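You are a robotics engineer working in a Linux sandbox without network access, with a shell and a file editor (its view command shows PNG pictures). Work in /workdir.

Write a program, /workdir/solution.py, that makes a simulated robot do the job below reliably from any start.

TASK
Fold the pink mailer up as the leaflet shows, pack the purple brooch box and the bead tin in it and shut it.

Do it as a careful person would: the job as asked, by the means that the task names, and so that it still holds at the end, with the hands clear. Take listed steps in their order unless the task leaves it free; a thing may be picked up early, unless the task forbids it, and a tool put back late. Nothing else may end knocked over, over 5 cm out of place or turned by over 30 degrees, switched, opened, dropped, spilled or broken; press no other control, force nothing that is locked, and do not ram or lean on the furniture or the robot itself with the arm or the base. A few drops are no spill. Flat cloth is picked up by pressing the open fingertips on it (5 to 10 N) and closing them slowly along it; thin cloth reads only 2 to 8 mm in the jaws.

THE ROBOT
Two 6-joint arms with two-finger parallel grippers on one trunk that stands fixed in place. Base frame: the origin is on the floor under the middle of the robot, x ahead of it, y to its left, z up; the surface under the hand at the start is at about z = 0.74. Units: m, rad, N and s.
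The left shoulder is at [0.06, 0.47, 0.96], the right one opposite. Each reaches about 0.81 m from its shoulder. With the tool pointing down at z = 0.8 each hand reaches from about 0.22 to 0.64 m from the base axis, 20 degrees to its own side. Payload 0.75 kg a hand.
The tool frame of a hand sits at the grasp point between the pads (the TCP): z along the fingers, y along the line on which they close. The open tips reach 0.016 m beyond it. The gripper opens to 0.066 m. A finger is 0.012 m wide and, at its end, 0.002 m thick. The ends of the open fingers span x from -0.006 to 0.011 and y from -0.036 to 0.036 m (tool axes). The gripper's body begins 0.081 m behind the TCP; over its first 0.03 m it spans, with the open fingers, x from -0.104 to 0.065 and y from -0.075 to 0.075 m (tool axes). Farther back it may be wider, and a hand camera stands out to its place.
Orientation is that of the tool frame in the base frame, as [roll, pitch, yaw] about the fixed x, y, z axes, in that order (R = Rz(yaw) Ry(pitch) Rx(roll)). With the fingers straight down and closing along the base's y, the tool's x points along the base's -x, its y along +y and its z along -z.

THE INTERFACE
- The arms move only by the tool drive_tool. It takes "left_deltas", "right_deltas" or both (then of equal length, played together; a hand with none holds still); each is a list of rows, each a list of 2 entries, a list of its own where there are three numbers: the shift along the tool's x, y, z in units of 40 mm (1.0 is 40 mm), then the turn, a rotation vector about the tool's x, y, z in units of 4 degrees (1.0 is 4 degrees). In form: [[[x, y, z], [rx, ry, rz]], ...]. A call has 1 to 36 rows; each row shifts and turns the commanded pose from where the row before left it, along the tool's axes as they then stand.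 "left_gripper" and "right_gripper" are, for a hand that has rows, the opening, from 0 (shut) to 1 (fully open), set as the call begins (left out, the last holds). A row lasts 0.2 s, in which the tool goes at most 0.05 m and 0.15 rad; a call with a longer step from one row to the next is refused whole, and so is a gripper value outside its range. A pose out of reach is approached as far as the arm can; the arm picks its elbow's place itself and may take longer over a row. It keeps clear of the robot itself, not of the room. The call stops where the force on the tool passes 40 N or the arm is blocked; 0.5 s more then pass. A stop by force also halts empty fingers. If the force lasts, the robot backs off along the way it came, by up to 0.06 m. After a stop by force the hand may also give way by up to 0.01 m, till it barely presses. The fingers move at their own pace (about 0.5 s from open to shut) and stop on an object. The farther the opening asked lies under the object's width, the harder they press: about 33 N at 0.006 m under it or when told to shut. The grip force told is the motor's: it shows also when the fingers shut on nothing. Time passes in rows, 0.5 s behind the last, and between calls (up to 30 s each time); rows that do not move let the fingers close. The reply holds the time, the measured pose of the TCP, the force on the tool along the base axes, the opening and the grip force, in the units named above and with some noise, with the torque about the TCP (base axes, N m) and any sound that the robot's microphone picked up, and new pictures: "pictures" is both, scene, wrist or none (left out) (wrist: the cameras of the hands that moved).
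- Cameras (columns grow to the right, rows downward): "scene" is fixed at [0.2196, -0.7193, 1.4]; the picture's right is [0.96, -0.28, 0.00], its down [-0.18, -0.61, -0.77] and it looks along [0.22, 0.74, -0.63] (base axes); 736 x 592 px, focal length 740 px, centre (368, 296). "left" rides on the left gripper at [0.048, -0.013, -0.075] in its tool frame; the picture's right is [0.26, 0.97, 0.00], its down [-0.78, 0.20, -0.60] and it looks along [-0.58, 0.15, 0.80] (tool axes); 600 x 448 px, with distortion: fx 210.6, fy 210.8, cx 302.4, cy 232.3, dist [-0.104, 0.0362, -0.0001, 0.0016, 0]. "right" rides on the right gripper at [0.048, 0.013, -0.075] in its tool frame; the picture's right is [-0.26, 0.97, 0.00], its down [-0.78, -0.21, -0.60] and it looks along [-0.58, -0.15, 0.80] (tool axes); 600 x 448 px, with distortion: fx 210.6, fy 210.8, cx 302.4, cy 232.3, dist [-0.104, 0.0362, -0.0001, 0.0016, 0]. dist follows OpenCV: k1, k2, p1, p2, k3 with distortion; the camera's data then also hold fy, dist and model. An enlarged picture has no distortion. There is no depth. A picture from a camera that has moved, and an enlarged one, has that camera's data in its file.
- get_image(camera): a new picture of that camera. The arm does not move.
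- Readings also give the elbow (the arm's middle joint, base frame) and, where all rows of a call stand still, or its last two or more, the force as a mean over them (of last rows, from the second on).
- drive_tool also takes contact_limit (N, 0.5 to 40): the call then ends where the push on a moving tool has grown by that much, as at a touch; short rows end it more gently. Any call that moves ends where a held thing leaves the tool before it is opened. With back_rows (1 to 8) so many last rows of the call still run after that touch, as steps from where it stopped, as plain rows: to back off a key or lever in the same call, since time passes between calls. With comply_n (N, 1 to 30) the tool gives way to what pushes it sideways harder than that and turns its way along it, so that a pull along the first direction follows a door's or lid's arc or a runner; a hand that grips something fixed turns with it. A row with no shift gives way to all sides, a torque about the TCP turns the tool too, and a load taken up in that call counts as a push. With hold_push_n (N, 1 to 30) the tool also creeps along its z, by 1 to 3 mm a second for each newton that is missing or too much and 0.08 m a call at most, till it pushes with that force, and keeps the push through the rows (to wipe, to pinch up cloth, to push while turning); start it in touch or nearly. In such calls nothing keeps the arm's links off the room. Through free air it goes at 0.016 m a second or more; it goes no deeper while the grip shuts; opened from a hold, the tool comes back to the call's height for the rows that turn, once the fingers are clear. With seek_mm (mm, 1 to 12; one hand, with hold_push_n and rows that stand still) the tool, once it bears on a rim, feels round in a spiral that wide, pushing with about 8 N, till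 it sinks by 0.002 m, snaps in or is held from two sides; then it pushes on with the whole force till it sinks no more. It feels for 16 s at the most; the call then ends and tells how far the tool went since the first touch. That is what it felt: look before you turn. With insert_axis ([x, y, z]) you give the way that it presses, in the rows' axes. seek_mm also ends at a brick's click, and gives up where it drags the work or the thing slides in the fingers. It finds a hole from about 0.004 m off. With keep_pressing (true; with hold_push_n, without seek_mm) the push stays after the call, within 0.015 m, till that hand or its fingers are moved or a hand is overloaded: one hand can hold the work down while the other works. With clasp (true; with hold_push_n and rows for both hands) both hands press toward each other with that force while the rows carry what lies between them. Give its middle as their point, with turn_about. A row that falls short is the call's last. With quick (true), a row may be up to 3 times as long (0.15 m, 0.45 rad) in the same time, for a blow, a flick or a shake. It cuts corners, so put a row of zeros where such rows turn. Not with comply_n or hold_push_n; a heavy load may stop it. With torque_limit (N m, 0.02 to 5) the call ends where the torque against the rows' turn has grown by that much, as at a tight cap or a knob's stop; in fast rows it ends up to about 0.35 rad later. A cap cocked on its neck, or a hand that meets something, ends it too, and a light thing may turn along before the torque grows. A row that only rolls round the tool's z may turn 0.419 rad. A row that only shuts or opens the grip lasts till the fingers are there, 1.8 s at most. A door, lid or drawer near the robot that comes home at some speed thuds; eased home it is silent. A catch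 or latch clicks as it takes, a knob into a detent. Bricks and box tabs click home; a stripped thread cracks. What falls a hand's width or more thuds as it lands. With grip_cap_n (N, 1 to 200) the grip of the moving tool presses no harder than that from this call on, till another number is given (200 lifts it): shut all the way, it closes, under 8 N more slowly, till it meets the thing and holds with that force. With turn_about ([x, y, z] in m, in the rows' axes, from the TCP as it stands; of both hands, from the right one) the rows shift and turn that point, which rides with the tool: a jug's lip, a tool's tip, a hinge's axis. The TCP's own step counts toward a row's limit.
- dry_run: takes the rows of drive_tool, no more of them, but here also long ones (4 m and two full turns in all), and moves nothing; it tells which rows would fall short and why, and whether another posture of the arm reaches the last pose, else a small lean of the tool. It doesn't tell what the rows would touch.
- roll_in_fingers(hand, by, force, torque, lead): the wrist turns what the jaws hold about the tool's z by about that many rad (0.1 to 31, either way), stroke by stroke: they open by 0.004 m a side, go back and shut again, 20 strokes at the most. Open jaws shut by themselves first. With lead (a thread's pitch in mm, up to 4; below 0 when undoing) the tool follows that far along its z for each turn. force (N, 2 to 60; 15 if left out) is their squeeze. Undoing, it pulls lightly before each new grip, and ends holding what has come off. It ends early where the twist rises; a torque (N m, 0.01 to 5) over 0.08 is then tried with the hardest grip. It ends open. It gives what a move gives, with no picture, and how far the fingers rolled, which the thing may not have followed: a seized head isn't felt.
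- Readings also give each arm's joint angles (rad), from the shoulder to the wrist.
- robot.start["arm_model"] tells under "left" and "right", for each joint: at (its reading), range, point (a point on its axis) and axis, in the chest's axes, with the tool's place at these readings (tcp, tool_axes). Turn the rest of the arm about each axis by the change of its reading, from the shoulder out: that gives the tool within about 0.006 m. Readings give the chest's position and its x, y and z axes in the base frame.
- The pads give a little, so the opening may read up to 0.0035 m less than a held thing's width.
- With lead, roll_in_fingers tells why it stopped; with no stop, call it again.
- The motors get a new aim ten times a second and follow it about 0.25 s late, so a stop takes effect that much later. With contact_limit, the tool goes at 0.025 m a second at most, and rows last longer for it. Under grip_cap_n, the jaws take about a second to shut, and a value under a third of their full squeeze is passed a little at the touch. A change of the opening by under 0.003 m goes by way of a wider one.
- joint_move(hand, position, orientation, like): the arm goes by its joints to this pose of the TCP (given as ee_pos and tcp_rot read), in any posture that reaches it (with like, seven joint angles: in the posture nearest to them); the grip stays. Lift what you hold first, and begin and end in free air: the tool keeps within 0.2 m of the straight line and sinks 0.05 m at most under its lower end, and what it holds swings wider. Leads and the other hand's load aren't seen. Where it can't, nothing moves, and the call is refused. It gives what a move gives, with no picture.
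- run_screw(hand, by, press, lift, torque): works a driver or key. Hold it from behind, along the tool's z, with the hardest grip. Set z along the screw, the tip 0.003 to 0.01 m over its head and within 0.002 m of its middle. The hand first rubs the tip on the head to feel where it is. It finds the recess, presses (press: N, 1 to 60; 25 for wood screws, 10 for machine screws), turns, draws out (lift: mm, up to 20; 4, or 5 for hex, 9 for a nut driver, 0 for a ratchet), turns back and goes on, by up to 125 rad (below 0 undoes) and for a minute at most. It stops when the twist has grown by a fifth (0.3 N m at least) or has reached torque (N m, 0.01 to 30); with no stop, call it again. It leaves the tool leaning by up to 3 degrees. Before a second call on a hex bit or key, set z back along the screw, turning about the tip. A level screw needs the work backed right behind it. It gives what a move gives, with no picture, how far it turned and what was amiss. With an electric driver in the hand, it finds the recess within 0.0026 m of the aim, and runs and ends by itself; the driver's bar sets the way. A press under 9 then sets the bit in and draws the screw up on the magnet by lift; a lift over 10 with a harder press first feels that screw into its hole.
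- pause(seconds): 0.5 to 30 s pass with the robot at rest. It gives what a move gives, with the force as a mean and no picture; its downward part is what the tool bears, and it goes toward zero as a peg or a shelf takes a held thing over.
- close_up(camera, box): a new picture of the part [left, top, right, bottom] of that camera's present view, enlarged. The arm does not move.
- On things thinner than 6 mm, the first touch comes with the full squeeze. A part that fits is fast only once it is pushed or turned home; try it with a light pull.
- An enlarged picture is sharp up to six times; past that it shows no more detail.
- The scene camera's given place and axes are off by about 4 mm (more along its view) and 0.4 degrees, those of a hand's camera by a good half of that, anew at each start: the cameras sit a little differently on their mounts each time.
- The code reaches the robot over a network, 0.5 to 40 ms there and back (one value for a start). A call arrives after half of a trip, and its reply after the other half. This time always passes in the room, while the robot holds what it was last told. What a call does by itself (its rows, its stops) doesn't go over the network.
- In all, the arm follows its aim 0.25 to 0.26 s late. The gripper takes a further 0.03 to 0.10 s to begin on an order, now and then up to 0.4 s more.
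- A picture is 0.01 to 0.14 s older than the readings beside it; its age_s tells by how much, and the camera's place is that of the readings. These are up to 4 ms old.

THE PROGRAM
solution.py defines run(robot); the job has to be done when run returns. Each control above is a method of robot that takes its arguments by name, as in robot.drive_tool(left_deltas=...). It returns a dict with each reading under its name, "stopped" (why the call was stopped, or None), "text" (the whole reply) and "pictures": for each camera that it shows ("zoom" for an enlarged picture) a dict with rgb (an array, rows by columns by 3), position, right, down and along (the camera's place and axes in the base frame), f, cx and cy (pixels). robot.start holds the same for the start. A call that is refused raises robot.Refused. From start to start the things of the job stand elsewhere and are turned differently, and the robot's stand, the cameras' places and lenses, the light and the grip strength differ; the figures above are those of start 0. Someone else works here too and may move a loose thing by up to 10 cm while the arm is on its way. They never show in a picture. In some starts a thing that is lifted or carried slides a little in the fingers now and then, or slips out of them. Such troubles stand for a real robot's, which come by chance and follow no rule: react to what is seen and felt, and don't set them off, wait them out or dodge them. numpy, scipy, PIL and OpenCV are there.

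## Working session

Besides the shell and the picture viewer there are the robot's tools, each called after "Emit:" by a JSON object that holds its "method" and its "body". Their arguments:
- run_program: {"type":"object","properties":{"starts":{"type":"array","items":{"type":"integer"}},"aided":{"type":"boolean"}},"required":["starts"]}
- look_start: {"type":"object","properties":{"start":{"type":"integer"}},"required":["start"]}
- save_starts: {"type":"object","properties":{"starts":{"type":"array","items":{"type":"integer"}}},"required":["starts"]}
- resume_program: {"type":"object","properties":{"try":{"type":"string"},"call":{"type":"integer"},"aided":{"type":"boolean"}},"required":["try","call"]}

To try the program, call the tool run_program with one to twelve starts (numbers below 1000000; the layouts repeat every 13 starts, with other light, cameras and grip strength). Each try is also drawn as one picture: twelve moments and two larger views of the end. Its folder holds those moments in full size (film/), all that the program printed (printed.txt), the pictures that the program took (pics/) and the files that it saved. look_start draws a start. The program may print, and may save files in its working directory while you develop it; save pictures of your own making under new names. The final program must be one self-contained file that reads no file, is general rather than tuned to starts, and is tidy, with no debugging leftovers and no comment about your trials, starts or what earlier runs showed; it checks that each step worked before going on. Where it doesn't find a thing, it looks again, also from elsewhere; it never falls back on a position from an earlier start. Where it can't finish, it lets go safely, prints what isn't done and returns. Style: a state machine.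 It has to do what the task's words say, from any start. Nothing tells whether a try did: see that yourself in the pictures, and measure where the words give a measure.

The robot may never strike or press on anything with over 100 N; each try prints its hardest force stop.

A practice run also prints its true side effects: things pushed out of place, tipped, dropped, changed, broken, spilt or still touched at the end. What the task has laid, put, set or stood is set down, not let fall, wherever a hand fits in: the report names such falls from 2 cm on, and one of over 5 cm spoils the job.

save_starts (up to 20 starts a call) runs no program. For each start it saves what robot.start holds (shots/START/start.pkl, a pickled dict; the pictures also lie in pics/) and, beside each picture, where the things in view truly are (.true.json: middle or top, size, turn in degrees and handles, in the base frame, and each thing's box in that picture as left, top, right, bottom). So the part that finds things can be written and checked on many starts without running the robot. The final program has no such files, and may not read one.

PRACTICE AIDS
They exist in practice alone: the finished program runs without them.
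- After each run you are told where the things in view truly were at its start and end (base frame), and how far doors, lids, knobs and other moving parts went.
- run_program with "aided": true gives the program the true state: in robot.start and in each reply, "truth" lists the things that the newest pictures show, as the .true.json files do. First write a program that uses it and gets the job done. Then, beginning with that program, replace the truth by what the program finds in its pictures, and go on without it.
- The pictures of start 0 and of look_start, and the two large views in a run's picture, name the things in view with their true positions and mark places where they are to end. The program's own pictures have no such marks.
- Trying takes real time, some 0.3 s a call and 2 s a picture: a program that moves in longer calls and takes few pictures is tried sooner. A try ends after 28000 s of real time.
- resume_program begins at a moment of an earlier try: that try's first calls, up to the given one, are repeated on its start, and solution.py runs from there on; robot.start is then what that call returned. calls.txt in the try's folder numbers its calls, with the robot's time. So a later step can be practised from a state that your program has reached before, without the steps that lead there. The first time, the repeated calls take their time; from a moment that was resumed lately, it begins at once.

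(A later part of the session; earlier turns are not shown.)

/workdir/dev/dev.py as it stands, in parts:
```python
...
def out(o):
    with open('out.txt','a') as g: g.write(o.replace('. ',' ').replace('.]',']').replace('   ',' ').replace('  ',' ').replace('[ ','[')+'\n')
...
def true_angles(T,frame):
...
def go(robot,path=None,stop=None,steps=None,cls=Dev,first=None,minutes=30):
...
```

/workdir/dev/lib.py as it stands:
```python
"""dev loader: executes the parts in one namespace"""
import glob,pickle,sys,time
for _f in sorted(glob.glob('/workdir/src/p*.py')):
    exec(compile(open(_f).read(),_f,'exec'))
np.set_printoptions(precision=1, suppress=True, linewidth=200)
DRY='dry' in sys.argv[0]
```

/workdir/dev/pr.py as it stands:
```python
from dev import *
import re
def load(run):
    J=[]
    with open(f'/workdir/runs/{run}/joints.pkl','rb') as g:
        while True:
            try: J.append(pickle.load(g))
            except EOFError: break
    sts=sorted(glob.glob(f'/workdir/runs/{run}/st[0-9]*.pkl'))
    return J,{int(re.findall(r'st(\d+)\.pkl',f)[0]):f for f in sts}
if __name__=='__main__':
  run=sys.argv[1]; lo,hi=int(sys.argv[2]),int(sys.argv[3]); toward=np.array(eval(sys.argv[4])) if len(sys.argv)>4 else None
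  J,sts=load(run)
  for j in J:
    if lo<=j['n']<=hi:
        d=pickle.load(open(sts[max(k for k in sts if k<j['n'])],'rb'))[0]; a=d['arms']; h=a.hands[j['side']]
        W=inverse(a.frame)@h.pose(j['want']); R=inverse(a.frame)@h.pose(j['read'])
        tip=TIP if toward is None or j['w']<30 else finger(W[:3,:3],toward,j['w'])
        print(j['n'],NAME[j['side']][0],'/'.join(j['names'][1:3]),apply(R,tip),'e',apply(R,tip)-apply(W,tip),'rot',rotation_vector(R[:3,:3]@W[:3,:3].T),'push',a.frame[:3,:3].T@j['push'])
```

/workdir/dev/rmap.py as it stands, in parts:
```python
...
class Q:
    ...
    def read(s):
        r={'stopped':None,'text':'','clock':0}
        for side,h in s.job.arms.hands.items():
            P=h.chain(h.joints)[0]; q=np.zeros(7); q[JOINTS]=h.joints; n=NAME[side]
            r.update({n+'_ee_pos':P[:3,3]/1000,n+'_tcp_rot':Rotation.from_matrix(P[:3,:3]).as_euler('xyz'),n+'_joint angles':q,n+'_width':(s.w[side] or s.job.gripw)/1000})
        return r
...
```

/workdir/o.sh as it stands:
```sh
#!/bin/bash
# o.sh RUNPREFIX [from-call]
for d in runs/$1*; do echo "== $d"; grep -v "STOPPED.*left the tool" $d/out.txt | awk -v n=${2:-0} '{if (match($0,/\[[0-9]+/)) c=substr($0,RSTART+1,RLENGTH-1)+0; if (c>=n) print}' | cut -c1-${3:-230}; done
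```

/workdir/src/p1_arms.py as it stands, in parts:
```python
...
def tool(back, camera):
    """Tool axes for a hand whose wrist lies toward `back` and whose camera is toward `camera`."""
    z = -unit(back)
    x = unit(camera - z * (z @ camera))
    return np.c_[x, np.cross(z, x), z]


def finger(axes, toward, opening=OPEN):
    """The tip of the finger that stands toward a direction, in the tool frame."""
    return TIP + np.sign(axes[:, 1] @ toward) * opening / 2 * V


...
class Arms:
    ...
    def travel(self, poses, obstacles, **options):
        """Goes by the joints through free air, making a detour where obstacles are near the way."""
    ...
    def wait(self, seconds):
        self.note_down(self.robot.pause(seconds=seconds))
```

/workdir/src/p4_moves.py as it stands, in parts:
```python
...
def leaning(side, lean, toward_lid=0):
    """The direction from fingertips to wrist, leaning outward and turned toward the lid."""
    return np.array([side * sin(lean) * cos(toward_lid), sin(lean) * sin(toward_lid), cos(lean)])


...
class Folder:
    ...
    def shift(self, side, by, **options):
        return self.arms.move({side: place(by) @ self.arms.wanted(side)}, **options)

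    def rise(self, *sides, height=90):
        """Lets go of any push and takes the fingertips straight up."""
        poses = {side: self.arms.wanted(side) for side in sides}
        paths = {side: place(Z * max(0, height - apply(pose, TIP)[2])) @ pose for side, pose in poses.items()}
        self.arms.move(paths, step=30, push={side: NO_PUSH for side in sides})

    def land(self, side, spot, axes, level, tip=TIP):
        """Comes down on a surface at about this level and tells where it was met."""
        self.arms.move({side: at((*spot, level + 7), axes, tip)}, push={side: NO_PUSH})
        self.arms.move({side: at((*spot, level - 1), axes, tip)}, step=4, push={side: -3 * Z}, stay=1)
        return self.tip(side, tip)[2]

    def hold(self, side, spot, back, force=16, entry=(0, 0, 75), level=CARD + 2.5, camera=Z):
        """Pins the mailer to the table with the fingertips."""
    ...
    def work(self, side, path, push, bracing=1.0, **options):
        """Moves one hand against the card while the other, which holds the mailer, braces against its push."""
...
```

Emit:
{"method": "resume_program", "body": {"try": "063_start1", "call": 260, "aided": true}}

```text
start 1: the program ran to its end; ended at 612 s after 126 calls; force stops 0; side effects: none; picture: runs/068_start1/film.png
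truly, at the start (base frame, m): pink mailer middle [0.315, 0.084, 0.741], turned -72.0 degrees; purple brooch box middle [0.475, 0.369, 0.749], turned -166.0 degrees; pink mailer inside top [0.319, 0.085, 0.743], turned -72.0 degrees; bead tin middle [0.326, -0.308, 0.748], turned -28.0 degrees; pink mailer left back ear middle [0.365, 0.228, 0.741], turned to 0.0 degrees (shut 90.0, open 0.0); pink mailer left outer wall middle [0.276, 0.207, 0.741], turned to 0.0 degrees (shut 90.0, open 0.0); pink mailer left wall top middle [0.266, 0.239, 0.741], turned to 0.0 degrees (shut 90.0, open 0.0); pink mailer left lid wing middle [0.457, 0.243, 0.741], turned to 0.0 degrees (shut 90.0, open 0.0); pink mailer back wall middle [0.403, 0.111, 0.741], turned to -0.0 degrees (shut 90.0, open 0.0); pink mailer left inner wall middle [0.256, 0.271, 0.741], turned to 0.0 degrees (shut 90.0, open 0.0); pink mailer right wall top middle [0.364, -0.072, 0.741], turned to 0.0 degrees (shut 90.0, open 0.0); pink mailer right inner wall middle [0.374, -0.103, 0.741], turned to 0.0 degrees (shut 90.0, open 0.0); pink mailer lid middle [0.489, 0.139, 0.741], turned to -0.0 degrees (shut 90.0, open 0.0); pink mailer right outer wall middle [0.354, -0.039, 0.741], turned to 0.0 degrees (shut 90.0, open 0.0); pink mailer right front ear middle [0.266, -0.06, 0.741], turned to -0.0 degrees (shut 90.0, open 0.0); pink mailer left front ear middle [0.192, 0.173, 0.741], turned to -0.0 degrees (shut 90.0, open 0.0)
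truly, at the end (base frame, m): pink mailer middle [0.434, -0.002, 0.741], turned -95.0 degrees; purple brooch box middle [0.475, 0.369, 0.749], turned -166.0 degrees; pink mailer inside top [0.438, -0.002, 0.743], turned -95.0 degrees; bead tin middle [0.402, -0.395, 0.748], turned 0.0 degrees; pink mailer left wall top middle [0.442, 0.093, 0.803], turned to 78.9 degrees (shut 90.0, open 0.0); pink mailer right front ear middle [0.391, -0.102, 0.77], turned to 71.1 degrees (shut 90.0, open 0.0); pink mailer left lid wing middle [0.517, 0.101, 0.863], turned to -0.7 degrees (shut 90.0, open 0.0); pink mailer right lid wing middle [0.499, -0.117, 0.863], turned to -0.8 degrees (shut 90.0, open 0.0); pink mailer left inner wall middle [0.441, 0.089, 0.774], turned to 100.3 degrees (shut 90.0, open 0.0); pink mailer left outer wall middle [0.442, 0.096, 0.772], turned to 89.6 degrees (shut 90.0, open 0.0); pink mailer front wall middle [0.373, 0.003, 0.772], turned to 91.2 degrees (shut 90.0, open 0.0); pink mailer tuck flap middle [0.517, -0.009, 0.948], turned to 0.2 degrees (shut 90.0, open 0.0); pink mailer left back ear middle [0.479, 0.09, 0.773], turned to 89.5 degrees (shut 90.0, open 0.0); pink mailer right back ear middle [0.463, -0.103, 0.773], turned to 82.0 degrees (shut 90.0, open 0.0); pink mailer right wall top middle [0.421, -0.164, 0.742], turned to 2.2 degrees (shut 90.0, open 0.0); pink mailer right outer wall middle [0.423, -0.13, 0.742], turned to 0.3 degrees (shut 90.0, open 0.0)
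truly, parts that move: pink mailer left back ear turns from 90 (shut) to 0 (open) degrees: 0 at the start, 0 to 92.7 on the way, 89.5 at the end; pink mailer left outer wall turns from 90 (shut) to 0 (open) degrees: 0 at the start, 0 to 90.7 on the way, 89.6 at the end; pink mailer left wall top turns from 90 (shut) to 0 (open) degrees: 0 at the start, 0 to 80.8 on the way, 78.9 at the end; pink mailer left lid wing turns from 90 (shut) to 0 (open) degrees: 0 at the start, -0.9 to 0 on the way, -0.7 at the end; pink mailer back wall turns from 90 (shut) to 0 (open) degrees: -0 at the start, -0 to 84 on the way, 84 at the end; pink mailer left inner wall turns from 90 (shut) to 0 (open) degrees: 0 at the start, -0.1 to 131.4 on the way, 100.3 at the end; pink mailer right wall top turns from 90 (shut) to 0 (open) degrees: 0 at the start, -0.1 to 2.2 on the way, 2.2 at the end; pink mailer right inner wall turns from 90 (shut) to 0 (open) degrees: 0 at the start, 0 to 2.1 on the way, 2.1 at the end
```

```bash
cd /workdir; ./o.sh 068 0 250
```

```text
== runs/068_start1
[260 429s] SIDE_WALL -1 @33:02
 [281 470s] over dM[3 1 -2] lbe=90 lfe=90 liw=102 low=90 lwt=15 |l [-87 -6 50] e[-0.2 -0.5 -3 ] w34 |r [28 -7 2] e[4.3 -0.8 -0.7] w0
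 [285 475s] 135 dM[4 0 -2] lbe=90 lfe=90 liw=123 low=90 lwt=13 |l [-85 -8 48] e[1.3 -2.6 -5.2] w33 |r [-57 -7 34] e[1.4 -1.7 -1.7] w0
 [288 479s] 180 dM[1 5 -1] lbe=90 lfe=90 liw=122 low=90 lwt=54 |l [-93 -7 56] e[-1.1 -1.6 -4.6] w33 |r [-86 -1 9] e[2.4 4 -0.1] w0
 [291 481s] pinned dM[4 4 1] lbe=90 lfe=90 liw=120 low=90 lwt=59 |l [-90 -9 55] e[1.6 -4.5 -4.9] w33 |r [-86 -4 3] e[1.7 1.1 0.3] w0
 [294 484s] free dM[4 4 1] lbe=90 lfe=90 liw=120 low=90 lwt=60 |l [-104 -7 79] e[1.5 -2.2 -3.3] w0 |r [-86 -4 3] e[1.8 1.1 0.3] w0
 [299 488s] pressed 66.6 dM[4 4 1] lbe=90 lfe=90 liw=102 low=90 lwt=78 |l [-84 -7 64] e[3.4 -1.6 -1.4] w0 |r [-86 -4 2] e[2 1.4 -0.1] w0
 [301]>> heard: click, click
 [301 492s] waited dM[5 4 1] lbe=90 lfe=90 liw=100 low=90 lwt=81 |l [-83 -7 64] e[3.7 -1.5 -1.7] w0 |r [-86 -4 2] e[2.2 1.4 -0.2] w0
 [313 506s] look [434 -14 -94] q93 err[1.1 -1.1 -0.4] lbe=90 lfe=88 low=89 lwt=75 liw=85(100!)
[313 506s] SIDE_WALL 1 @34:56
 [334 550s] over dM[2 -0 -0] liw=100 lwt=80 rfe=86 rwt=2 |l [-22 -8 2] e[1.7 -1.9 -0.5] w0 |r [88 -10 47] e[1.7 -4.7 -5.4] w33
 [338 555s] 135 dM[-1 -3 -0] liw=100 lwt=80 rfe=84 rwt=2 |l [60 -12 29] e[1.5 -6.5 -6.5] w0 |r [88 -9 47] e[1.2 -4.3 -5.5] w33
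 [341 559s] 180 dM[-5 -1 -0] liw=100 rfe=84 rwt=2 |l [91 -8 7] e[2.8 -2.6 -2.9] w0 |r [89 -8 65] e[-3.1 -2.9 4.4] w33
 [344 562s] pinned dM[-5 -1 -0] liw=100 rfe=83 rwt=2 |l [91 -7 3] e[3.5 -2.4 0.1] w0 |r [90 -8 62] e[-2.1 -3.1 2.1] w33
 [347 564s] free dM[-6 -2 -0] liw=100 rwt=2 |l [91 -8 3] e[3.3 -2.6 0.1] w0 |r [106 -6 84] e[0.6 -1.3 2 ] w0
 [352 568s] pressed 62.7 dM[-6 -2 -0] tilt4 fw=91 liw=100 rfe=75 row=4 rwt=2 |l [91 -8 2] e[3.1 -2.9 -0.2] w0 |r [99 -4 45] e[12.2 1 -16.9] w0
 [354 572s] waited dM[-6 -2 -0] tilt4 fw=91 liw=100 rfe=75 row=4 rwt=2 |l [91 -8 2] e[3 -2.9 -0.2] w0 |r [99 -4 45] e[12.3 1.1 -16.9] w0
 [357 575s] pressed 62.7 dM[-6 -2 -0] tilt3 fw=91 liw=100 rfe=75 row=4 rwt=2 |l [91 -8 2] e[2.8 -2.9 -0 ] w0 |r [97 -6 46] e[9.5 -1.3 -15.4] w0
 [359 579s] waited dM[-6 -3 -0] tilt4 fw=91 liw=100 rfe=75 row=4 rwt=2 |l [91 -8 2] e[2.8 -3 -0 ] w0 |r [97 -6 46] e[10.3 -1 -15.8] w0
 [362 582s] pressed 62.7 dM[-6 -3 -0] tilt3 fw=91 liw=100 rfe=74 row=4 rwt=2 |l [90 -8 2] e[2.5 -3 -0 ] w0 |r [95 -7 47] e[8.1 -2.3 -14.7] w0
 [364 585s] waited dM[-6 -3 -0] tilt3 fw=91 liw=100 rfe=74 row=4 rwt=2 |l [90 -8 2] e[2.4 -3.1 -0.1] w0 |r [95 -7 47] e[8.5 -2.1 -14.9] w0
 [367 588s] pressed 62.7 dM[-6 -3 -0] tilt3 fw=91 liw=100 rfe=73 row=4 rwt=2 |l [90 -8 2] e[2.3 -3.2 -0 ] w0 |r [96 -9 47] e[8.8 -3.6 -14.3] w0
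 [369 592s] waited dM[-6 -3 -0] tilt4 fw=91 liw=100 rfe=74 row=4 rwt=2 |l [90 -8 2] e[2.3 -3.2 -0.1] w0 |r [96 -9 47] e[9.1 -3.5 -14.5] w0
 [372 594s] pressed 62.7 dM[-6 -3 -0] tilt3 fw=91 liw=100 rfe=73 row=4 rwt=2 |l [90 -8 2] e[2 -3.2 -0 ] w0 |r [96 -8 47] e[9.4 -2.8 -14.8] w0
 [374 598s] waited dM[-6 -3 -0] tilt4 fw=91 liw=100 rfe=73 row=4 rwt=2 |l [90 -8 2] e[2 -3.3 -0.1] w0 |r [97 -8 47] e[9.5 -2.7 -14.9] w0
 [386 611s] look [432 -2 -95] q94 err[1.4 -0.5 -0.7] fw=90 liw=85(100!) rfe=88(71!) rwt=2
[386 611s] SIDE_WALL 1 @38:09
halted
```

```bash
cd /workdir/dev; python pr.py 068_start1 314 332 "(-1,0,0)" | grep -v " l "; python pr.py 068_start1 261 280 "(1,0,0)" | grep -v " r ";  awk '$1>=314 && $1<=332' ../runs/068_start1/log.txt
```

```text
318 r travel/pry [168.4  -1.6  51.4] e [ 1.7  2.4 -0.5] rot [ 0.2 -0.1 -0.1] push [0. 0. 0.]
319 r land/pry [166.8  -1.8  16.1] e [0.1 2.2 0.7] rot [-0.2  0.1 -0.3] push [0. 0. 0.]
320 r land/pry [168.6  -4.2   6.5] e [ 1.9 -0.2 -0.9] rot [-0.6 -0.2 -0.2] push [ 0.  0. -3.]
321 r work/pry [158.8  -3.8   7. ] e [-0.8  0.2  0.6] rot [ 0.2  0.3 -0.1] push [-10.  -0.  -2.]
322 r work/pry [119.9 -13.   58.8] e [-13.7  -9.    0.4] rot [0.7 1.1 1.8] push [-7.1 -0.  -3.7]
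324 r work/pry [154.2  -1.   65. ] e [2.8 3.  0.5] rot [-0.1  0.1 -0.1] push [0. 0. 0.]
325 r travel/scoop [195.6  -3.7 102.8] e [1.5 0.3 1.9] rot [-0.4  0.   0.1] push [0. 0. 0.]
326 r scoop/raise_flap [187.   -3.5  57.9] e [0.8 0.5 1.9] rot [ 0.  -0.1 -0.2] push [0. 0. 0.]
327 r scoop/raise_flap [163.9  -4.   57.7] e [ 0.7 -0.   1.7] rot [-0.1 -0.  -0.1] push [0. 0. 0.]
328 r work/raise_flap [ 56.6  -6.8 161.5] e [-0.3 -2.8  2. ] rot [0.  0.2 0.4] push [-1. -0.  0.]
330 r work/raise_flap [187.8  -3.8 170.9] e [0.8 0.2 1.5] rot [0.1 0.3 0.1] push [0. 0. 0.]
331 r travel/roll_flap [221.9  -5.2  76.4] e [ 2.3 -0.2  4. ] rot [-0.   0.1  0.2] push [0. 0. 0.]
332 r work/roll_flap [ 57.9 -10.4  93.2] e [-2.8 -5.4  0.7] rot [-0.4  0.2  0.9] push [-2. -0.  0.]
265 l travel/pry [-167.5   -4.2   51.3] e [-1.  -0.2 -0.6] rot [ 0.2 -0.   0.3] push [0. 0. 0.]
266 l land/pry [-167.4   -4.7   14.4] e [-0.9 -0.7 -0.9] rot [ 0.1 -0.1  0.5] push [0. 0. 0.]
267 l land/pry [-168.1   -5.9    6.4] e [-1.6 -1.9 -1. ] rot [-0.2  0.1  0.5] push [ 0.  0. -3.]
268 l work/pry [-160.    -3.     6.4] e [-0.6  1.   0.2] rot [ 0.2 -0.   1.3] push [10.  0. -2.]
269 l work/pry [-118.9  -10.4   55.8] e [14.5 -6.4 -2.5] rot [ 0.6 -0.6 -1.1] push [ 7.1  0.  -3.7]
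271 l work/pry [-150.6   -3.3   62.5] e [ 0.5  0.7 -1.9] rot [-0.1  0.3  0.3] push [0. 0. 0.]
272 l travel/scoop [-192.8   -5.6   98.7] e [ 1.2 -1.6 -2.4] rot [-0.2 -0.   0.2] push [0. 0. 0.]
273 l scoop/raise_flap [-183.9   -6.    56.9] e [ 2.1 -2.   0.7] rot [-0.3 -0.2  0.2] push [0. 0. 0.]
274 l scoop/raise_flap [-161.2   -6.1   55.3] e [ 1.8 -2.1 -0.9] rot [-0.2 -0.1 -0. ] push [0. 0. 0.]
275 l work/raise_flap [-54.1  -5.5 158.4] e [ 2.7 -1.5 -1.2] rot [-0.1  0.1  0. ] push [1. 0. 0.]
277 l work/raise_flap [-185.3   -4.1  169.7] e [ 1.5 -0.1  0. ] rot [-0.1 -0.   0.4] push [0. 0. 0.]
278 l travel/roll_flap [-216.3   -7.2   73.2] e [ 3.2 -2.2  0.6] rot [-0.   0.1 -0. ] push [0. 0. 0.]
279 l work/roll_flap [-58.5  -6.7  92.9] e [ 2.  -1.7  0.3] rot [-0.2 -0.1  0.2] push [2. 0. 0.]
280 l work/roll_flap [-77.8  -2.8  77.5] e [2.2 2.2 3.7] rot [-0.  -0.5  0.9] push [ 2.  0. -2.]
314 513s l p[418 14 107] F[-10 11 0] q[ 50 43 67 5 56 -122] w0.0 | r p[ 307 -129 219] F[ 3 6 -2] q[ 66 4 111 -35 50 72] w65.7
315 515s l p[431 14 29] F[-9 10 4] q[ 49 52 65 6 49 -123] w0.0 | r p[ 306 -129 219] F[ 4 7 -1] q[ 66 4 112 -35 50 72] w65.7
316 516s l p[431 14 19] F[-5 7 6] q[ 49 53 65 6 48 -124] w0.0 | r p[ 306 -129 219] F[ 3 6 -2] q[ 66 4 112 -35 50 72] w65.7
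317 517s l p[431 14 19] F[ 0 -2 18] q[ 49 53 65 6 48 -124] w0.0 | r p[ 306 -129 219] F[ 3 6 -2] q[ 66 4 112 -35 50 72] w65.7
318 519s l p[430 15 19] F[ 1 -2 17] q[ 49 53 65 6 48 -124] w0.0 | r p[ 423 -214 64] F[-7 -4 3] q[ 34 29 101 6 46 33] w65.7
319 520s l p[430 15 19] F[ 0 -2 17] q[ 49 53 65 6 48 -124] w0.0 | r p[ 423 -212 29] F[1 1 3] q[ 33 33 101 7 41 32] w65.7
320 521s l p[430 15 19] F[-2 1 17] q[ 49 53 65 6 48 -124] w0.0 | r p[ 420 -214 19] F[2 1 8] q[ 33 34 102 7 40 32] w65.7
321 523s l p[431 15 18] F[-9 18 17] q[ 49 53 65 6 49 -124] w0.0 | r p[ 421 -204 20] F[-13 -19 10] q[ 34 35 101 7 40 32] w65.8
322 525s l p[431 14 18] F[ 0 5 15] q[ 49 53 65 6 49 -124] w0.0 | r p[ 416 -164 71] F[ 0 0 -5] q[39 31 95 6 48 36] w65.7
323 527s l p[431 14 18] F[ 0 5 15] q[ 49 53 65 6 49 -124] w0.0 | r p[ 416 -164 72] F[ 0 0 -6] q[39 31 95 6 48 36] w65.7
324 528s l p[431 14 18] F[ 3 -3 20] q[ 49 53 65 6 48 -124] w0.0 | r p[ 424 -200 78] F[ 9 5 -6] q[35 29 98 6 49 34] w65.7
325 531s l p[431 14 18] F[ 3 -5 20] q[ 49 53 65 6 48 -124] w0.0 | r p[ 412 -244 86] F[ 8 1 -6] q[ 16 21 129 92 37 -57] w65.7
326 532s l p[431 14 18] F[ 3 -4 20] q[ 49 53 65 6 48 -124] w0.0 | r p[ 412 -235 41] F[-5 -2 4] q[ 18 30 127 104 37 -70] w65.7
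327 533s l p[431 14 18] F[ 3 -4 20] q[ 49 53 65 6 48 -124] w0.0 | r p[ 413 -212 41] F[-5 -3 4] q[ 21 30 125 106 36 -69] w65.7
328 538s l p[431 14 18] F[ 2 -2 18] q[ 49 53 65 6 48 -124] w0.0 | r p[ 421 -104 146] F[-6 -5 2] q[ 36 21 112 80 25 -25] w65.7
329 541s l p[431 14 18] F[ 2 -1 18] q[ 49 53 65 6 48 -124] w0.0 | r p[ 422 -104 146] F[-6 -6 2] q[ 36 21 111 80 25 -25] w65.7
330 543s l p[431 14 18] F[ 5 -6 19] q[ 49 53 65 6 48 -124] w0.0 | r p[ 414 -236 155] F[ 8 4 -6] q[ 17 10 127 78 37 -38] w65.7
331 544s l p[431 14 18] F[ 4 -7 18] q[ 49 53 65 6 48 -124] w0.0 | r p[ 408 -269 58] F[2 0 4] q[ 11 26 131 97 42 -69] w65.7
332 548s l p[431 14 18] F[ 5 -4 18] q[ 49 53 65 6 48 -124] w0.0 | r p[ 416 -105 75] F[ 2 -1 -6] q[ 35 31 114 105 28 -53] w65.7
```

```bash
cd /workdir && cat > dev/e2.py <<'E'
from dev import *
class E2(Dev):
    def edge(s,side):
        rb=s.arms.robot; rb.get_image(camera='scene'); A=true_angles(rb.T,s.arms.frame); c=NAME[side][0]
        a=[A.get(c+k,np.nan) for k in('ow','wt','iw')]
        return a,np.nansum(np.array([128,67,60])*np.radians(a))
    def fold_side(s,side):
        side=RIGHT; arms=s.arms; way=side*U
        s.hold(-side, (-side * 24, -6), leaning(-side, 15, -30), entry=(0, -12, 85), camera=V - 0.2 * side * U)
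        root=np.array([side*HALF_WIDTH,-4,0])+64.4*way; length=INNER_TIP-HALF_WIDTH-64.4
        for name,tilt,F,down,step in [('cur',6,10,2,11),('down',6,10,6,11),('slow',6,10,6,3),('t0',0,10,6,11),('t14',14,10,6,11),('t-5',-5,10,6,11),('F7',6,7,6,11),('F13',6,13,6,11),('cur',6,10,2,11),('down',6,10,6,11)]:
            axes=tool(way*sin(tilt)+Z,-V); tip=finger(axes,way)
            if tilt<0: axes=tool(way*sin(1)+Z,-V+0.25*way); tip=finger(axes,way)
            def on_arc(angle,radius=length): return at(root+radius*(way*cos(angle)+Z*sin(angle))+level*Z,axes,tip)
            outside=root+way*(length+8)
            s.travel({side: at(outside+25*Z,axes,tip)},grip={side:OPEN})
            met=s.land(side,outside[:2],axes,1.5,tip); level=met-0.3
            s.work(side,on_arc(0,length-1),-F*way-down*Z,bracing=0.5,step=2,stay=2)
            z0=s.tip(side,tip)
            s.work(side,[on_arc(a) for a in (7,14)],-F*0.9*way-2.5*Z,bracing=0.7,step=step)
            z1=s.tip(side,tip); a1,h1=s.edge(side)
            arms.wait(1.5); z2=s.tip(side,tip); a2,h2=s.edge(side)
            out(f'{name}: met {met:.1f} pressed {z0.round(1)} up {z1.round(1)} {a1} slip {z1[2]-met-h1:.1f} later {z2.round(1)} {a2} slip {z2[2]-met-h2:.1f}')
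            s.work(side,on_arc(10,length+14),NO_PUSH)
        raise KeyboardInterrupt
E
cat > solution.py <<'E'
import sys
sys.path.insert(0,'/workdir/dev')
from e2 import *
def run(robot):
    go(robot,path=['063_start1:260','063_start8:294'],steps=2,cls=E2)
E
```

```text
(no output)
```

Emit:
{"method": "resume_program", "body": {"try": "063_start1", "call": 260, "aided": true}}

```text
start 1: the program ran to its end; ended at 529 s after 94 calls; force stops 0; side effects: order box is still touched; picture: runs/069_start1/film.png
truly, at the start (base frame, m): pink mailer middle [0.315, 0.084, 0.741], turned -72.0 degrees; purple brooch box middle [0.475, 0.369, 0.749], turned -166.0 degrees; pink mailer inside top [0.319, 0.085, 0.743], turned -72.0 degrees; bead tin middle [0.326, -0.308, 0.748], turned -28.0 degrees; pink mailer left back ear middle [0.365, 0.228, 0.741], turned to 0.0 degrees (shut 90.0, open 0.0); pink mailer left outer wall middle [0.276, 0.207, 0.741], turned to 0.0 degrees (shut 90.0, open 0.0); pink mailer left wall top middle [0.266, 0.239, 0.741], turned to 0.0 degrees (shut 90.0, open 0.0); pink mailer left lid wing middle [0.457, 0.243, 0.741], turned to 0.0 degrees (shut 90.0, open 0.0); pink mailer back wall middle [0.403, 0.111, 0.741], turned to -0.0 degrees (shut 90.0, open 0.0); pink mailer left inner wall middle [0.256, 0.271, 0.741], turned to 0.0 degrees (shut 90.0, open 0.0); pink mailer right wall top middle [0.364, -0.072, 0.741], turned to 0.0 degrees (shut 90.0, open 0.0); pink mailer right inner wall middle [0.374, -0.103, 0.741], turned to 0.0 degrees (shut 90.0, open 0.0); pink mailer lid middle [0.489, 0.139, 0.741], turned to -0.0 degrees (shut 90.0, open 0.0); pink mailer right outer wall middle [0.354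, -0.039, 0.741], turned to 0.0 degrees (shut 90.0, open 0.0); pink mailer right front ear middle [0.266, -0.06, 0.741], turned to -0.0 degrees (shut 90.0, open 0.0); pink mailer left front ear middle [0.192, 0.173, 0.741], turned to -0.0 degrees (shut 90.0, open 0.0)
truly, at the end (base frame, m): pink mailer middle [0.434, 0.0, 0.741], turned -92.0 degrees; purple brooch box middle [0.475, 0.369, 0.749], turned -166.0 degrees; pink mailer inside top [0.438, 0.0, 0.743], turned -92.0 degrees; bead tin middle [0.402, -0.395, 0.748], turned 0.0 degrees; pink mailer right inner wall middle [0.426, -0.196, 0.743], turned to 0.8 degrees (shut 90.0, open 0.0); pink mailer front wall middle [0.37, 0.003, 0.772], turned to 85.3 degrees (shut 90.0, open 0.0); pink mailer right wall top middle [0.427, -0.162, 0.742], turned to 0.7 degrees (shut 90.0, open 0.0); pink mailer back wall middle [0.5, -0.003, 0.772], turned to 81.8 degrees (shut 90.0, open 0.0); pink mailer left front ear middle [0.402, 0.1, 0.773], turned to 83.2 degrees (shut 90.0, open 0.0); pink mailer right outer wall middle [0.429, -0.129, 0.742], turned to 0.1 degrees (shut 90.0, open 0.0); pink mailer left back ear middle [0.477, 0.097, 0.774], turned to 83.2 degrees (shut 90.0, open 0.0); pink mailer right front ear middle [0.393, -0.097, 0.773], turned to 80.7 degrees (shut 90.0, open 0.0); pink mailer left outer wall middle [0.44, 0.129, 0.742], turned to 0.1 degrees (shut 90.0, open 0.0); pink mailer right back ear middle [0.469, -0.1, 0.774], turned to 82.1 degrees (shut 90.0, open 0.0); pink mailer lid middle [0.513, -0.003, 0.861], turned to 0.2 degrees (shut 90.0, open 0.0); pink mailer left wall top middle [0.441, 0.163, 0.742], turned to 0.2 degrees (shut 90.0, open 0.0)
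truly, parts that move: pink mailer left back ear turns from 90 (shut) to 0 (open) degrees: 0 at the start, 0 to 83.5 on the way, 83.2 at the end; pink mailer left outer wall turns from 90 (shut) to 0 (open) degrees: 0 at the start, 0 to 0.2 on the way, 0.1 at the end; pink mailer left wall top turns from 90 (shut) to 0 (open) degrees: 0 at the start, 0 to 0.2 on the way, 0.2 at the end; pink mailer left lid wing turns from 90 (shut) to 0 (open) degrees: 0 at the start, -0.9 to 0 on the way, -0.9 at the end; pink mailer back wall turns from 90 (shut) to 0 (open) degrees: -0 at the start, -0 to 82.1 on the way, 81.8 at the end; pink mailer left inner wall turns from 90 (shut) to 0 (open) degrees: 0 at the start, 0 to 0 on the way, 0 at the end; pink mailer right wall top turns from 90 (shut) to 0 (open) degrees: 0 at the start, -0.2 to 5.1 on the way, 0.7 at the end; pink mailer right inner wall turns from 90 (shut) to 0 (open) degrees: 0 at the start, 0 to 5 on the way, 0.8 at the end
```

```bash
cd /workdir; ./o.sh 069 0 250
```

```text
== runs/069_start1
[260 429s] SIDE_WALL -1 @40:33
cur: met -0.3 pressed [222.9 -5.1 -0.1] up [222 -5.2 12.6] [2.8, 3.0, 2.8] slip 0.1 later [222.3 -4.7 13.1] [2.8, 3.4, 3.2] slip -0.2
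down: met -0.1 pressed [222.7 -5.4 -0.3] up [221.4 -4.3 12.7] [3.1, 3.8, 3.5] slip -2.2 later [221.4 -4.1 13.3] [3.1, 4.0, 3.8] slip -2.2
slow: met -0.1 pressed [222.8 -4.9 -0.5] up [221.4 -4.3 13.5] [2.4, 4.7, 4.5] slip -2.0 later [221.3 -3.9 14 ] [2.4, 5.0, 4.8] slip -2.2
t0: met 2.4 pressed [222.6 -6 1.5] up [202.3 -10.8 19.4] [0.1, 1.1, 1.2] slip 14.2 later [201.8 -10.7 20.2] [0.1, 1.1, 1.2] slip 15.0
t14: met -0.1 pressed [224 -6.6 -0.1] up [222.9 -6.5 13.5] [2.8, 4.8, 4.5] slip -3.0 later [222.4 -6.2 14.5] [2.8, 5.1, 4.9] slip -2.8
t-5: met 1.5 pressed [224.7 -4.6 0.6] up [223.4 -4.5 12.8] [1.6, 4.1, 4.0] slip -1.3 later [223.3 -4.3 13.8] [1.0, 5.1, 5.0] slip -1.1
F7: met -0.3 pressed [224.8 -3.7 -0.3] up [222.3 -3.4 14.8] [3.7, 4.4, 4.0] slip -2.5 later [222.2 -3.2 16.2] [4.1, 4.5, 4.1] slip -2.2
F13: met -0.3 pressed [222.9 -7.8 -0.5] up [221.7 -5.6 11.8] [3.2, 2.8, 2.6] slip -1.0 later [217.9 -4.5 14.9] [2.6, 4.7, 4.4] slip -0.8
cur: met -0.2 pressed [221.1 -7.6 -0.1] up [220.4 -7.5 11.3] [2.8, 2.6, 2.3] slip -0.2 later [220.4 -6.8 12.8] [2.8, 3.1, 2.8] slip 0.2
down: met -0.2 pressed [220.6 -9.7 -0.4] up [220 -9.2 11.8] [2.7, 3.7, 3.5] slip -2.0 later [219.7 -8.5 12.6] [2.7, 4.0, 3.9] slip -1.9
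halted
```

```bash
cd /workdir && python - <<'E'
s=open('dev/e2.py').read()
a=s.index("[('cur'"); b=s.index(":\n",a)
s=s[:a]+"[('t20',20,10,6,6),('t28',28,10,6,6),('t36',36,10,6,6),('t48',48,10,6,6),('t48d10',48,11,10,6),('t36d10',36,11,10,6),('t20d9',20,10,9,6),('t14F6',14,6,6,6),('t14',14,10,6,6)]"+s[b:]
s=s.replace("axes=tool(way*sin(tilt)+Z,-V)","axes=tool(leaning(side,tilt)-0.2*V*(tilt>30),-V)")
s=s.replace("z0=s.tip(side,tip)","z0=s.tip(side,tip); a0,h0=s.edge(side)").replace("pressed {z0.round(1)}","pressed {z0.round(1)} {a0}")
s=s.replace("            arms.wait(1.5); z2=s.tip(side,tip); a2,h2=s.edge(side)\n","").replace(" later {z2.round(1)} {a2} slip {z2[2]-met-h2:.1f}","")
open('dev/e2.py','w').write(s)
E
```

```text
(no output)
```

Emit:
{"method": "resume_program", "body": {"try": "063_start1", "call": 260, "aided": true}}

```text
start 1: the program ran to its end; ended at 546 s after 102 calls; force stops 2, the hardest at 40 N; side effects: none; picture: runs/070_start1/film.png
truly, at the start (base frame, m): pink mailer middle [0.315, 0.084, 0.741], turned -72.0 degrees; purple brooch box middle [0.475, 0.369, 0.749], turned -166.0 degrees; pink mailer inside top [0.319, 0.085, 0.743], turned -72.0 degrees; bead tin middle [0.326, -0.308, 0.748], turned -28.0 degrees; pink mailer left back ear middle [0.365, 0.228, 0.741], turned to 0.0 degrees (shut 90.0, open 0.0); pink mailer left outer wall middle [0.276, 0.207, 0.741], turned to 0.0 degrees (shut 90.0, open 0.0); pink mailer left wall top middle [0.266, 0.239, 0.741], turned to 0.0 degrees (shut 90.0, open 0.0); pink mailer left lid wing middle [0.457, 0.243, 0.741], turned to 0.0 degrees (shut 90.0, open 0.0); pink mailer back wall middle [0.403, 0.111, 0.741], turned to -0.0 degrees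 (shut 90.0, open 0.0); pink mailer left inner wall middle [0.256, 0.271, 0.741], turned to 0.0 degrees (shut 90.0, open 0.0); pink mailer right wall top middle [0.364, -0.072, 0.741], turned to 0.0 degrees (shut 90.0, open 0.0); pink mailer right inner wall middle [0.374, -0.103, 0.741], turned to 0.0 degrees (shut 90.0, open 0.0); pink mailer lid middle [0.489, 0.139, 0.741], turned to -0.0 degrees (shut 90.0, open 0.0); pink mailer right outer wall middle [0.354, -0.039, 0.741], turned to 0.0 degrees (shut 90.0, open 0.0); pink mailer right front ear middle [0.266, -0.06, 0.741], turned to -0.0 degrees (shut 90.0, open 0.0); pink mailer left front ear middle [0.192, 0.173, 0.741], turned to -0.0 degrees (shut 90.0, open 0.0)
truly, at the end (base frame, m): pink mailer middle [0.432, -0.006, 0.741], turned -96.0 degrees; purple brooch box middle [0.475, 0.369, 0.749], turned -166.0 degrees; pink mailer inside top [0.436, -0.006, 0.743], turned -96.0 degrees; bead tin middle [0.402, -0.395, 0.748], turned 0.0 degrees; pink mailer left front ear middle [0.405, 0.095, 0.773], turned to 83.3 degrees (shut 90.0, open 0.0); pink mailer right front ear middle [0.385, -0.101, 0.773], turned to 80.8 degrees (shut 90.0, open 0.0); pink mailer left lid wing middle [0.521, 0.095, 0.862], turned to -0.8 degrees (shut 90.0, open 0.0); pink mailer right lid wing middle [0.499, -0.123, 0.862], turned to -0.9 degrees (shut 90.0, open 0.0); pink mailer front wall middle [0.368, 0.0, 0.772], turned to 85.3 degrees (shut 90.0, open 0.0); pink mailer left back ear middle [0.48, 0.088, 0.774], turned to 83.4 degrees (shut 90.0, open 0.0); pink mailer right back ear middle [0.461, -0.108, 0.774], turned to 82.2 degrees (shut 90.0, open 0.0); pink mailer left outer wall middle [0.445, 0.122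, 0.742], turned to 0.1 degrees (shut 90.0, open 0.0); pink mailer left wall top middle [0.449, 0.156, 0.742], turned to 0.2 degrees (shut 90.0, open 0.0); pink mailer right outer wall middle [0.419, -0.134, 0.742], turned to 0.0 degrees (shut 90.0, open 0.0); pink mailer right wall top middle [0.416, -0.168, 0.742], turned to 0.7 degrees (shut 90.0, open 0.0); pink mailer tuck flap middle [0.522, -0.015, 0.947], turned to 0.2 degrees (shut 90.0, open 0.0)
truly, parts that move: pink mailer left back ear turns from 90 (shut) to 0 (open) degrees: 0 at the start, 0 to 83.5 on the way, 83.4 at the end; pink mailer left outer wall turns from 90 (shut) to 0 (open) degrees: 0 at the start, 0 to 0.1 on the way, 0.1 at the end; pink mailer left wall top turns from 90 (shut) to 0 (open) degrees: 0 at the start, 0 to 0.2 on the way, 0.2 at the end; pink mailer left lid wing turns from 90 (shut) to 0 (open) degrees: 0 at the start, -0.9 to 0 on the way, -0.8 at the end; pink mailer back wall turns from 90 (shut) to 0 (open) degrees: -0 at the start, -0 to 82.2 on the way, 81.9 at the end; pink mailer left inner wall turns from 90 (shut) to 0 (open) degrees: 0 at the start, 0 to 0 on the way, 0 at the end; pink mailer right wall top turns from 90 (shut) to 0 (open) degrees: 0 at the start, -0.1 to 5.4 on the way, 0.7 at the end; pink mailer right inner wall turns from 90 (shut) to 0 (open) degrees: 0 at the start, 0 to 4.8 on the way, 0.9 at the end
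Trying to roll the side walls over the ears: stopped in row 5 (right hand): the force on the tool passed its limit at 40 N (the readings are from after the stop); the commanded pose is now the measured one.
Trying to roll the side walls over the ears: stopped in row 5 (right hand): the force on the tool passed its limit at 40 N (the readings are from after the stop); the commanded pose is now the measured one.
```

```bash
cd /workdir; ./o.sh 070 0 250
```

```text
== runs/070_start1
[260 429s] SIDE_WALL -1 @46:00
t20: met 0.0 pressed [224.3 -6.7 0.5] [0.0, -0.1, 0.1] up [223.5 -6.9 12.4] [2.2, 3.6, 3.4] slip -0.3
t28: met 0.5 pressed [223.6 -7.1 0.5] [0.2, 0.6, 0.7] up [222.6 -7.1 13.9] [2.6, 4.5, 4.2] slip -2.1
t36: met 1.8 pressed [218.9 -8.1 2.1] [2.9, 1.6, 1.3] up [212.1 -11.3 19.9] [8.8, 5.4, 4.8] slip -12.9
t48: met 1.8 pressed [214.6 -12.3 2.2] [3.1, 1.6, 1.4] up [210.2 -12.9 20.4] [8.7, 4.8, 4.2] slip -10.8
[300] STOPPED stopped in row 5 (right hand): the force on the tool passed its limit at 40 N (the reading
!! Trying to roll the side walls over the ears: stopped in row 5 (right hand): the force on the tool passed its limit at 40 N (the readings are from after the stop); the commanded pose is now the measure
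 [315 489s] look [430 -7 -96] q95 err[1.3 -0.8 -0.7]
[315 489s] SIDE_WALL -1 @47:57
t20: met 0.1 pressed [224.5 -5.3 0.1] [0.0, 0.7, 0.8] up [223.3 -3.4 12.7] [2.8, 3.8, 3.5] slip -1.8
t28: met 0.8 pressed [223.9 -5.8 0.7] [0.0, 0.7, 0.8] up [223.1 -6.1 14.3] [2.7, 4.5, 4.2] slip -2.2
t36: met 1.8 pressed [219 -9 1.9] [2.9, 1.7, 1.4] up [213 -10 18.4] [8.0, 5.4, 4.8] slip -12.6
[347] STOPPED stopped in row 5 (right hand): the force on the tool passed its limit at 40 N (the reading
!! Trying to roll the side walls over the ears: stopped in row 5 (right hand): the force on the tool passed its limit at 40 N (the readings are from after the stop); the commanded pose is now the measure
 [362 546s] look [430 -6 -96] q95 err[1 -0.7 -0.7]
[362 546s] SIDE_WALL -1 @49:45
halted
```

```bash
cd /workdir && cat > dev/e2.py <<'E'
from dev import *
class E2(Dev):
    def edge(s,side):
        rb=s.arms.robot; rb.get_image(camera='scene'); A=true_angles(rb.T,s.arms.frame); c=NAME[side][0]
        a=[A.get(c+k,np.nan) for k in('ow','wt','iw')]
        return a,np.nansum(np.array([128,67,60])*np.radians(a))
    def fold_side(s,side):
      for side,trials in ((RIGHT,[(36,6,5),(36,8,7),(36,8,7)]),(LEFT,[(48,6,5),(48,8,7),(28,9,7)])):
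        arms=s.arms; way=side*U
        s.hold(-side, (-side * 24, -6), leaning(-side, 15, -30), entry=(0, -12, 85), camera=V - 0.2 * side * U)
        root=np.array([side*HALF_WIDTH,-4,0]); length=INNER_TIP-HALF_WIDTH
        for tilt,F,down in trials:
            axes=tool(leaning(side,tilt)-0.2*V*(tilt>30),-V); tip=finger(axes,way)
            def on_arc(angle,radius=length): return at(root+radius*(way*cos(angle)+Z*sin(angle))+level*Z,axes,tip)
            outside=root+way*(length+8)
            s.travel({side: at(outside+25*Z,axes,tip)},grip={side:OPEN})
            met=s.land(side,outside[:2],axes,1.5,tip); level=met-0.3
            s.work(side,on_arc(0,length-4),-F*way-down*Z,bracing=0.5,step=2,stay=2)
            z0=s.tip(side,tip); a0,h0=s.edge(side)
            s.work(side,[on_arc(a,length-6) for a in (2,4)],-F*0.8*way-2.5*Z,bracing=0.7,step=4)
            z1=s.tip(side,tip); a1,h1=s.edge(side)
            out(f'{side} {tilt,F,down}: met {met:.1f} pressed {z0.round(1)} {a0} up {z1.round(1)} {a1} slip {z1[2]-met-h1:.1f}')
            s.work(side,on_arc(3,length+14),NO_PUSH)
        s.rise(side,-side,height=110)
        s.shift(-side,(-side*80,0,0))
      raise KeyboardInterrupt
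E
```

```text
(no output)
```

Emit:
{"method": "resume_program", "body": {"try": "063_start1", "call": 260, "aided": true}}

```text
start 1: the program ran to its end; ended at 555 s after 92 calls; force stops 2, the hardest at 40 N; side effects: none; picture: runs/071_start1/film.png
truly, at the start (base frame, m): pink mailer middle [0.315, 0.084, 0.741], turned -72.0 degrees; purple brooch box middle [0.475, 0.369, 0.749], turned -166.0 degrees; pink mailer inside top [0.319, 0.085, 0.743], turned -72.0 degrees; bead tin middle [0.326, -0.308, 0.748], turned -28.0 degrees; pink mailer left back ear middle [0.365, 0.228, 0.741], turned to 0.0 degrees (shut 90.0, open 0.0); pink mailer left outer wall middle [0.276, 0.207, 0.741], turned to 0.0 degrees (shut 90.0, open 0.0); pink mailer left wall top middle [0.266, 0.239, 0.741], turned to 0.0 degrees (shut 90.0, open 0.0); pink mailer left lid wing middle [0.457, 0.243, 0.741], turned to 0.0 degrees (shut 90.0, open 0.0); pink mailer back wall middle [0.403, 0.111, 0.741], turned to -0.0 degrees (shut 90.0, open 0.0); pink mailer left inner wall middle [0.256, 0.271, 0.741], turned to 0.0 degrees (shut 90.0, open 0.0); pink mailer right wall top middle [0.364, -0.072, 0.741], turned to 0.0 degrees (shut 90.0, open 0.0); pink mailer right inner wall middle [0.374, -0.103, 0.741], turned to 0.0 degrees (shut 90.0, open 0.0); pink mailer lid middle [0.489, 0.139, 0.741], turned to -0.0 degrees (shut 90.0, open 0.0); pink mailer right outer wall middle [0.354, -0.039, 0.741], turned to 0.0 degrees (shut 90.0, open 0.0); pink mailer right front ear middle [0.266, -0.06, 0.741], turned to -0.0 degrees (shut 90.0, open 0.0); pink mailer left front ear middle [0.192, 0.173, 0.741], turned to -0.0 degrees (shut 90.0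, open 0.0)
truly, at the end (base frame, m): pink mailer middle [0.429, -0.001, 0.741], turned -96.0 degrees; purple brooch box middle [0.475, 0.369, 0.749], turned -166.0 degrees; pink mailer inside top [0.433, -0.002, 0.743], turned -96.0 degrees; bead tin middle [0.402, -0.395, 0.748], turned 0.0 degrees; pink mailer left front ear middle [0.404, 0.1, 0.773], turned to 83.2 degrees (shut 90.0, open 0.0); pink mailer right front ear middle [0.382, -0.096, 0.773], turned to 80.7 degrees (shut 90.0, open 0.0); pink mailer left lid wing middle [0.521, 0.099, 0.862], turned to -0.8 degrees (shut 90.0, open 0.0); pink mailer right lid wing middle [0.496, -0.119, 0.862], turned to -0.9 degrees (shut 90.0, open 0.0); pink mailer front wall middle [0.366, 0.006, 0.772], turned to 85.3 degrees (shut 90.0, open 0.0); pink mailer left back ear middle [0.479, 0.092, 0.774], turned to 83.3 degrees (shut 90.0, open 0.0); pink mailer right back ear middle [0.457, -0.104, 0.774], turned to 82.1 degrees (shut 90.0, open 0.0); pink mailer left outer wall middle [0.444, 0.127, 0.742], turned to 0.6 degrees (shut 90.0, open 0.0); pink mailer left wall top middle [0.447, 0.16, 0.742], turned to 0.5 degrees (shut 90.0, open 0.0); pink mailer right outer wall middle [0.415, -0.13, 0.742], turned to 0.3 degrees (shut 90.0, open 0.0); pink mailer right wall top middle [0.411, -0.163, 0.742], turned to 1.0 degrees (shut 90.0, open 0.0); pink mailer left inner wall middle [0.451, 0.193, 0.743], turned to 0.3 degrees (shut 90.0, open 0.0)
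truly, parts that move: pink mailer left back ear turns from 90 (shut) to 0 (open) degrees: 0 at the start, 0 to 83.5 on the way, 83.3 at the end; pink mailer left outer wall turns from 90 (shut) to 0 (open) degrees: 0 at the start, 0 to 1.4 on the way, 0.6 at the end; pink mailer left wall top turns from 90 (shut) to 0 (open) degrees: 0 at the start, 0 to 0.5 on the way, 0.5 at the end; pink mailer left lid wing turns from 90 (shut) to 0 (open) degrees: 0 at the start, -0.9 to 0 on the way, -0.8 at the end; pink mailer back wall turns from 90 (shut) to 0 (open) degrees: -0 at the start, -0 to 82.1 on the way, 81.6 at the end; pink mailer left inner wall turns from 90 (shut) to 0 (open) degrees: 0 at the start, 0 to 0.4 on the way, 0.3 at the end; pink mailer right wall top turns from 90 (shut) to 0 (open) degrees: 0 at the start, -0.1 to 3.7 on the way, 1 at the end; pink mailer right inner wall turns from 90 (shut) to 0 (open) degrees: 0 at the start, 0 to 3.2 on the way, 1.1 at the end
Trying to roll the side walls over the ears: stopped in row 9 (left hand): the force on the tool passed its limit at 40 N (the readings are from after the stop); the commanded pose is now the measured one.
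Trying to roll the side walls over the ears: stopped in row 6 (right hand): the force on the tool passed its limit at 40 N (the readings are from after the stop); the commanded pose is now the measured one.
```

```bash
cd /workdir; ./o.sh 071 0 250
```

```text
== runs/071_start1
[260 429s] SIDE_WALL -1 @51:48
1 (36, 6, 5): met 1.8 pressed [232.1 -3.5 2 ] [0.0, -0.1, 0.1] up [224.3 -5.3 6.6] [0.9, 0.7, 0.6] slip 1.3
1 (36, 8, 7): met 1.9 pressed [228.9 -2.3 1.9] [0.3, 0.7, 0.6] up [213.5 -10.5 9.3] [5.8, 3.4, 3.0] slip -12.6
1 (36, 8, 7): met 1.8 pressed [226.5 -2.6 2.1] [0.3, 1.0, 1.1] up [212.4 -10.3 10.9] [6.5, 3.7, 3.2] slip -13.1
-1 (48, 6, 5): met 1.5 pressed [-233.3 -5.6 1.6] [0.1, 0.2, 0.0] up [-233 -5.5 1.9] [0.1, 0.2, 0.0] slip -0.1
[306] STOPPED stopped in row 9 (left hand): the force on the tool passed its limit at 40 N (the readings
!! Trying to roll the side walls over the ears: stopped in row 9 (left hand): the force on the tool passed its limit at 40 N (the readings are from after the stop); the commanded pose is now the measured
 [321 510s] look [427 -2 -96] q94 err[1.6 -0.6 -0.2]
[321 510s] SIDE_WALL -1 @54:08
1 (36, 6, 5): met 1.6 pressed [227.7 -1.8 2.1] [0.3, 0.8, 1.0] up [216.3 -7 9.6] [5.5, 3.5, 3.1] slip -11.7
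[337] STOPPED stopped in row 6 (right hand): the force on the tool passed its limit at 40 N (the reading
!! Trying to roll the side walls over the ears: stopped in row 6 (right hand): the force on the tool passed its limit at 40 N (the readings are from after the stop); the commanded pose is now the measure
 [352 555s] look [427 -2 -96] q95 err[0.6 -0.8 -0.2]
[352 555s] SIDE_WALL -1 @55:11
halted
```

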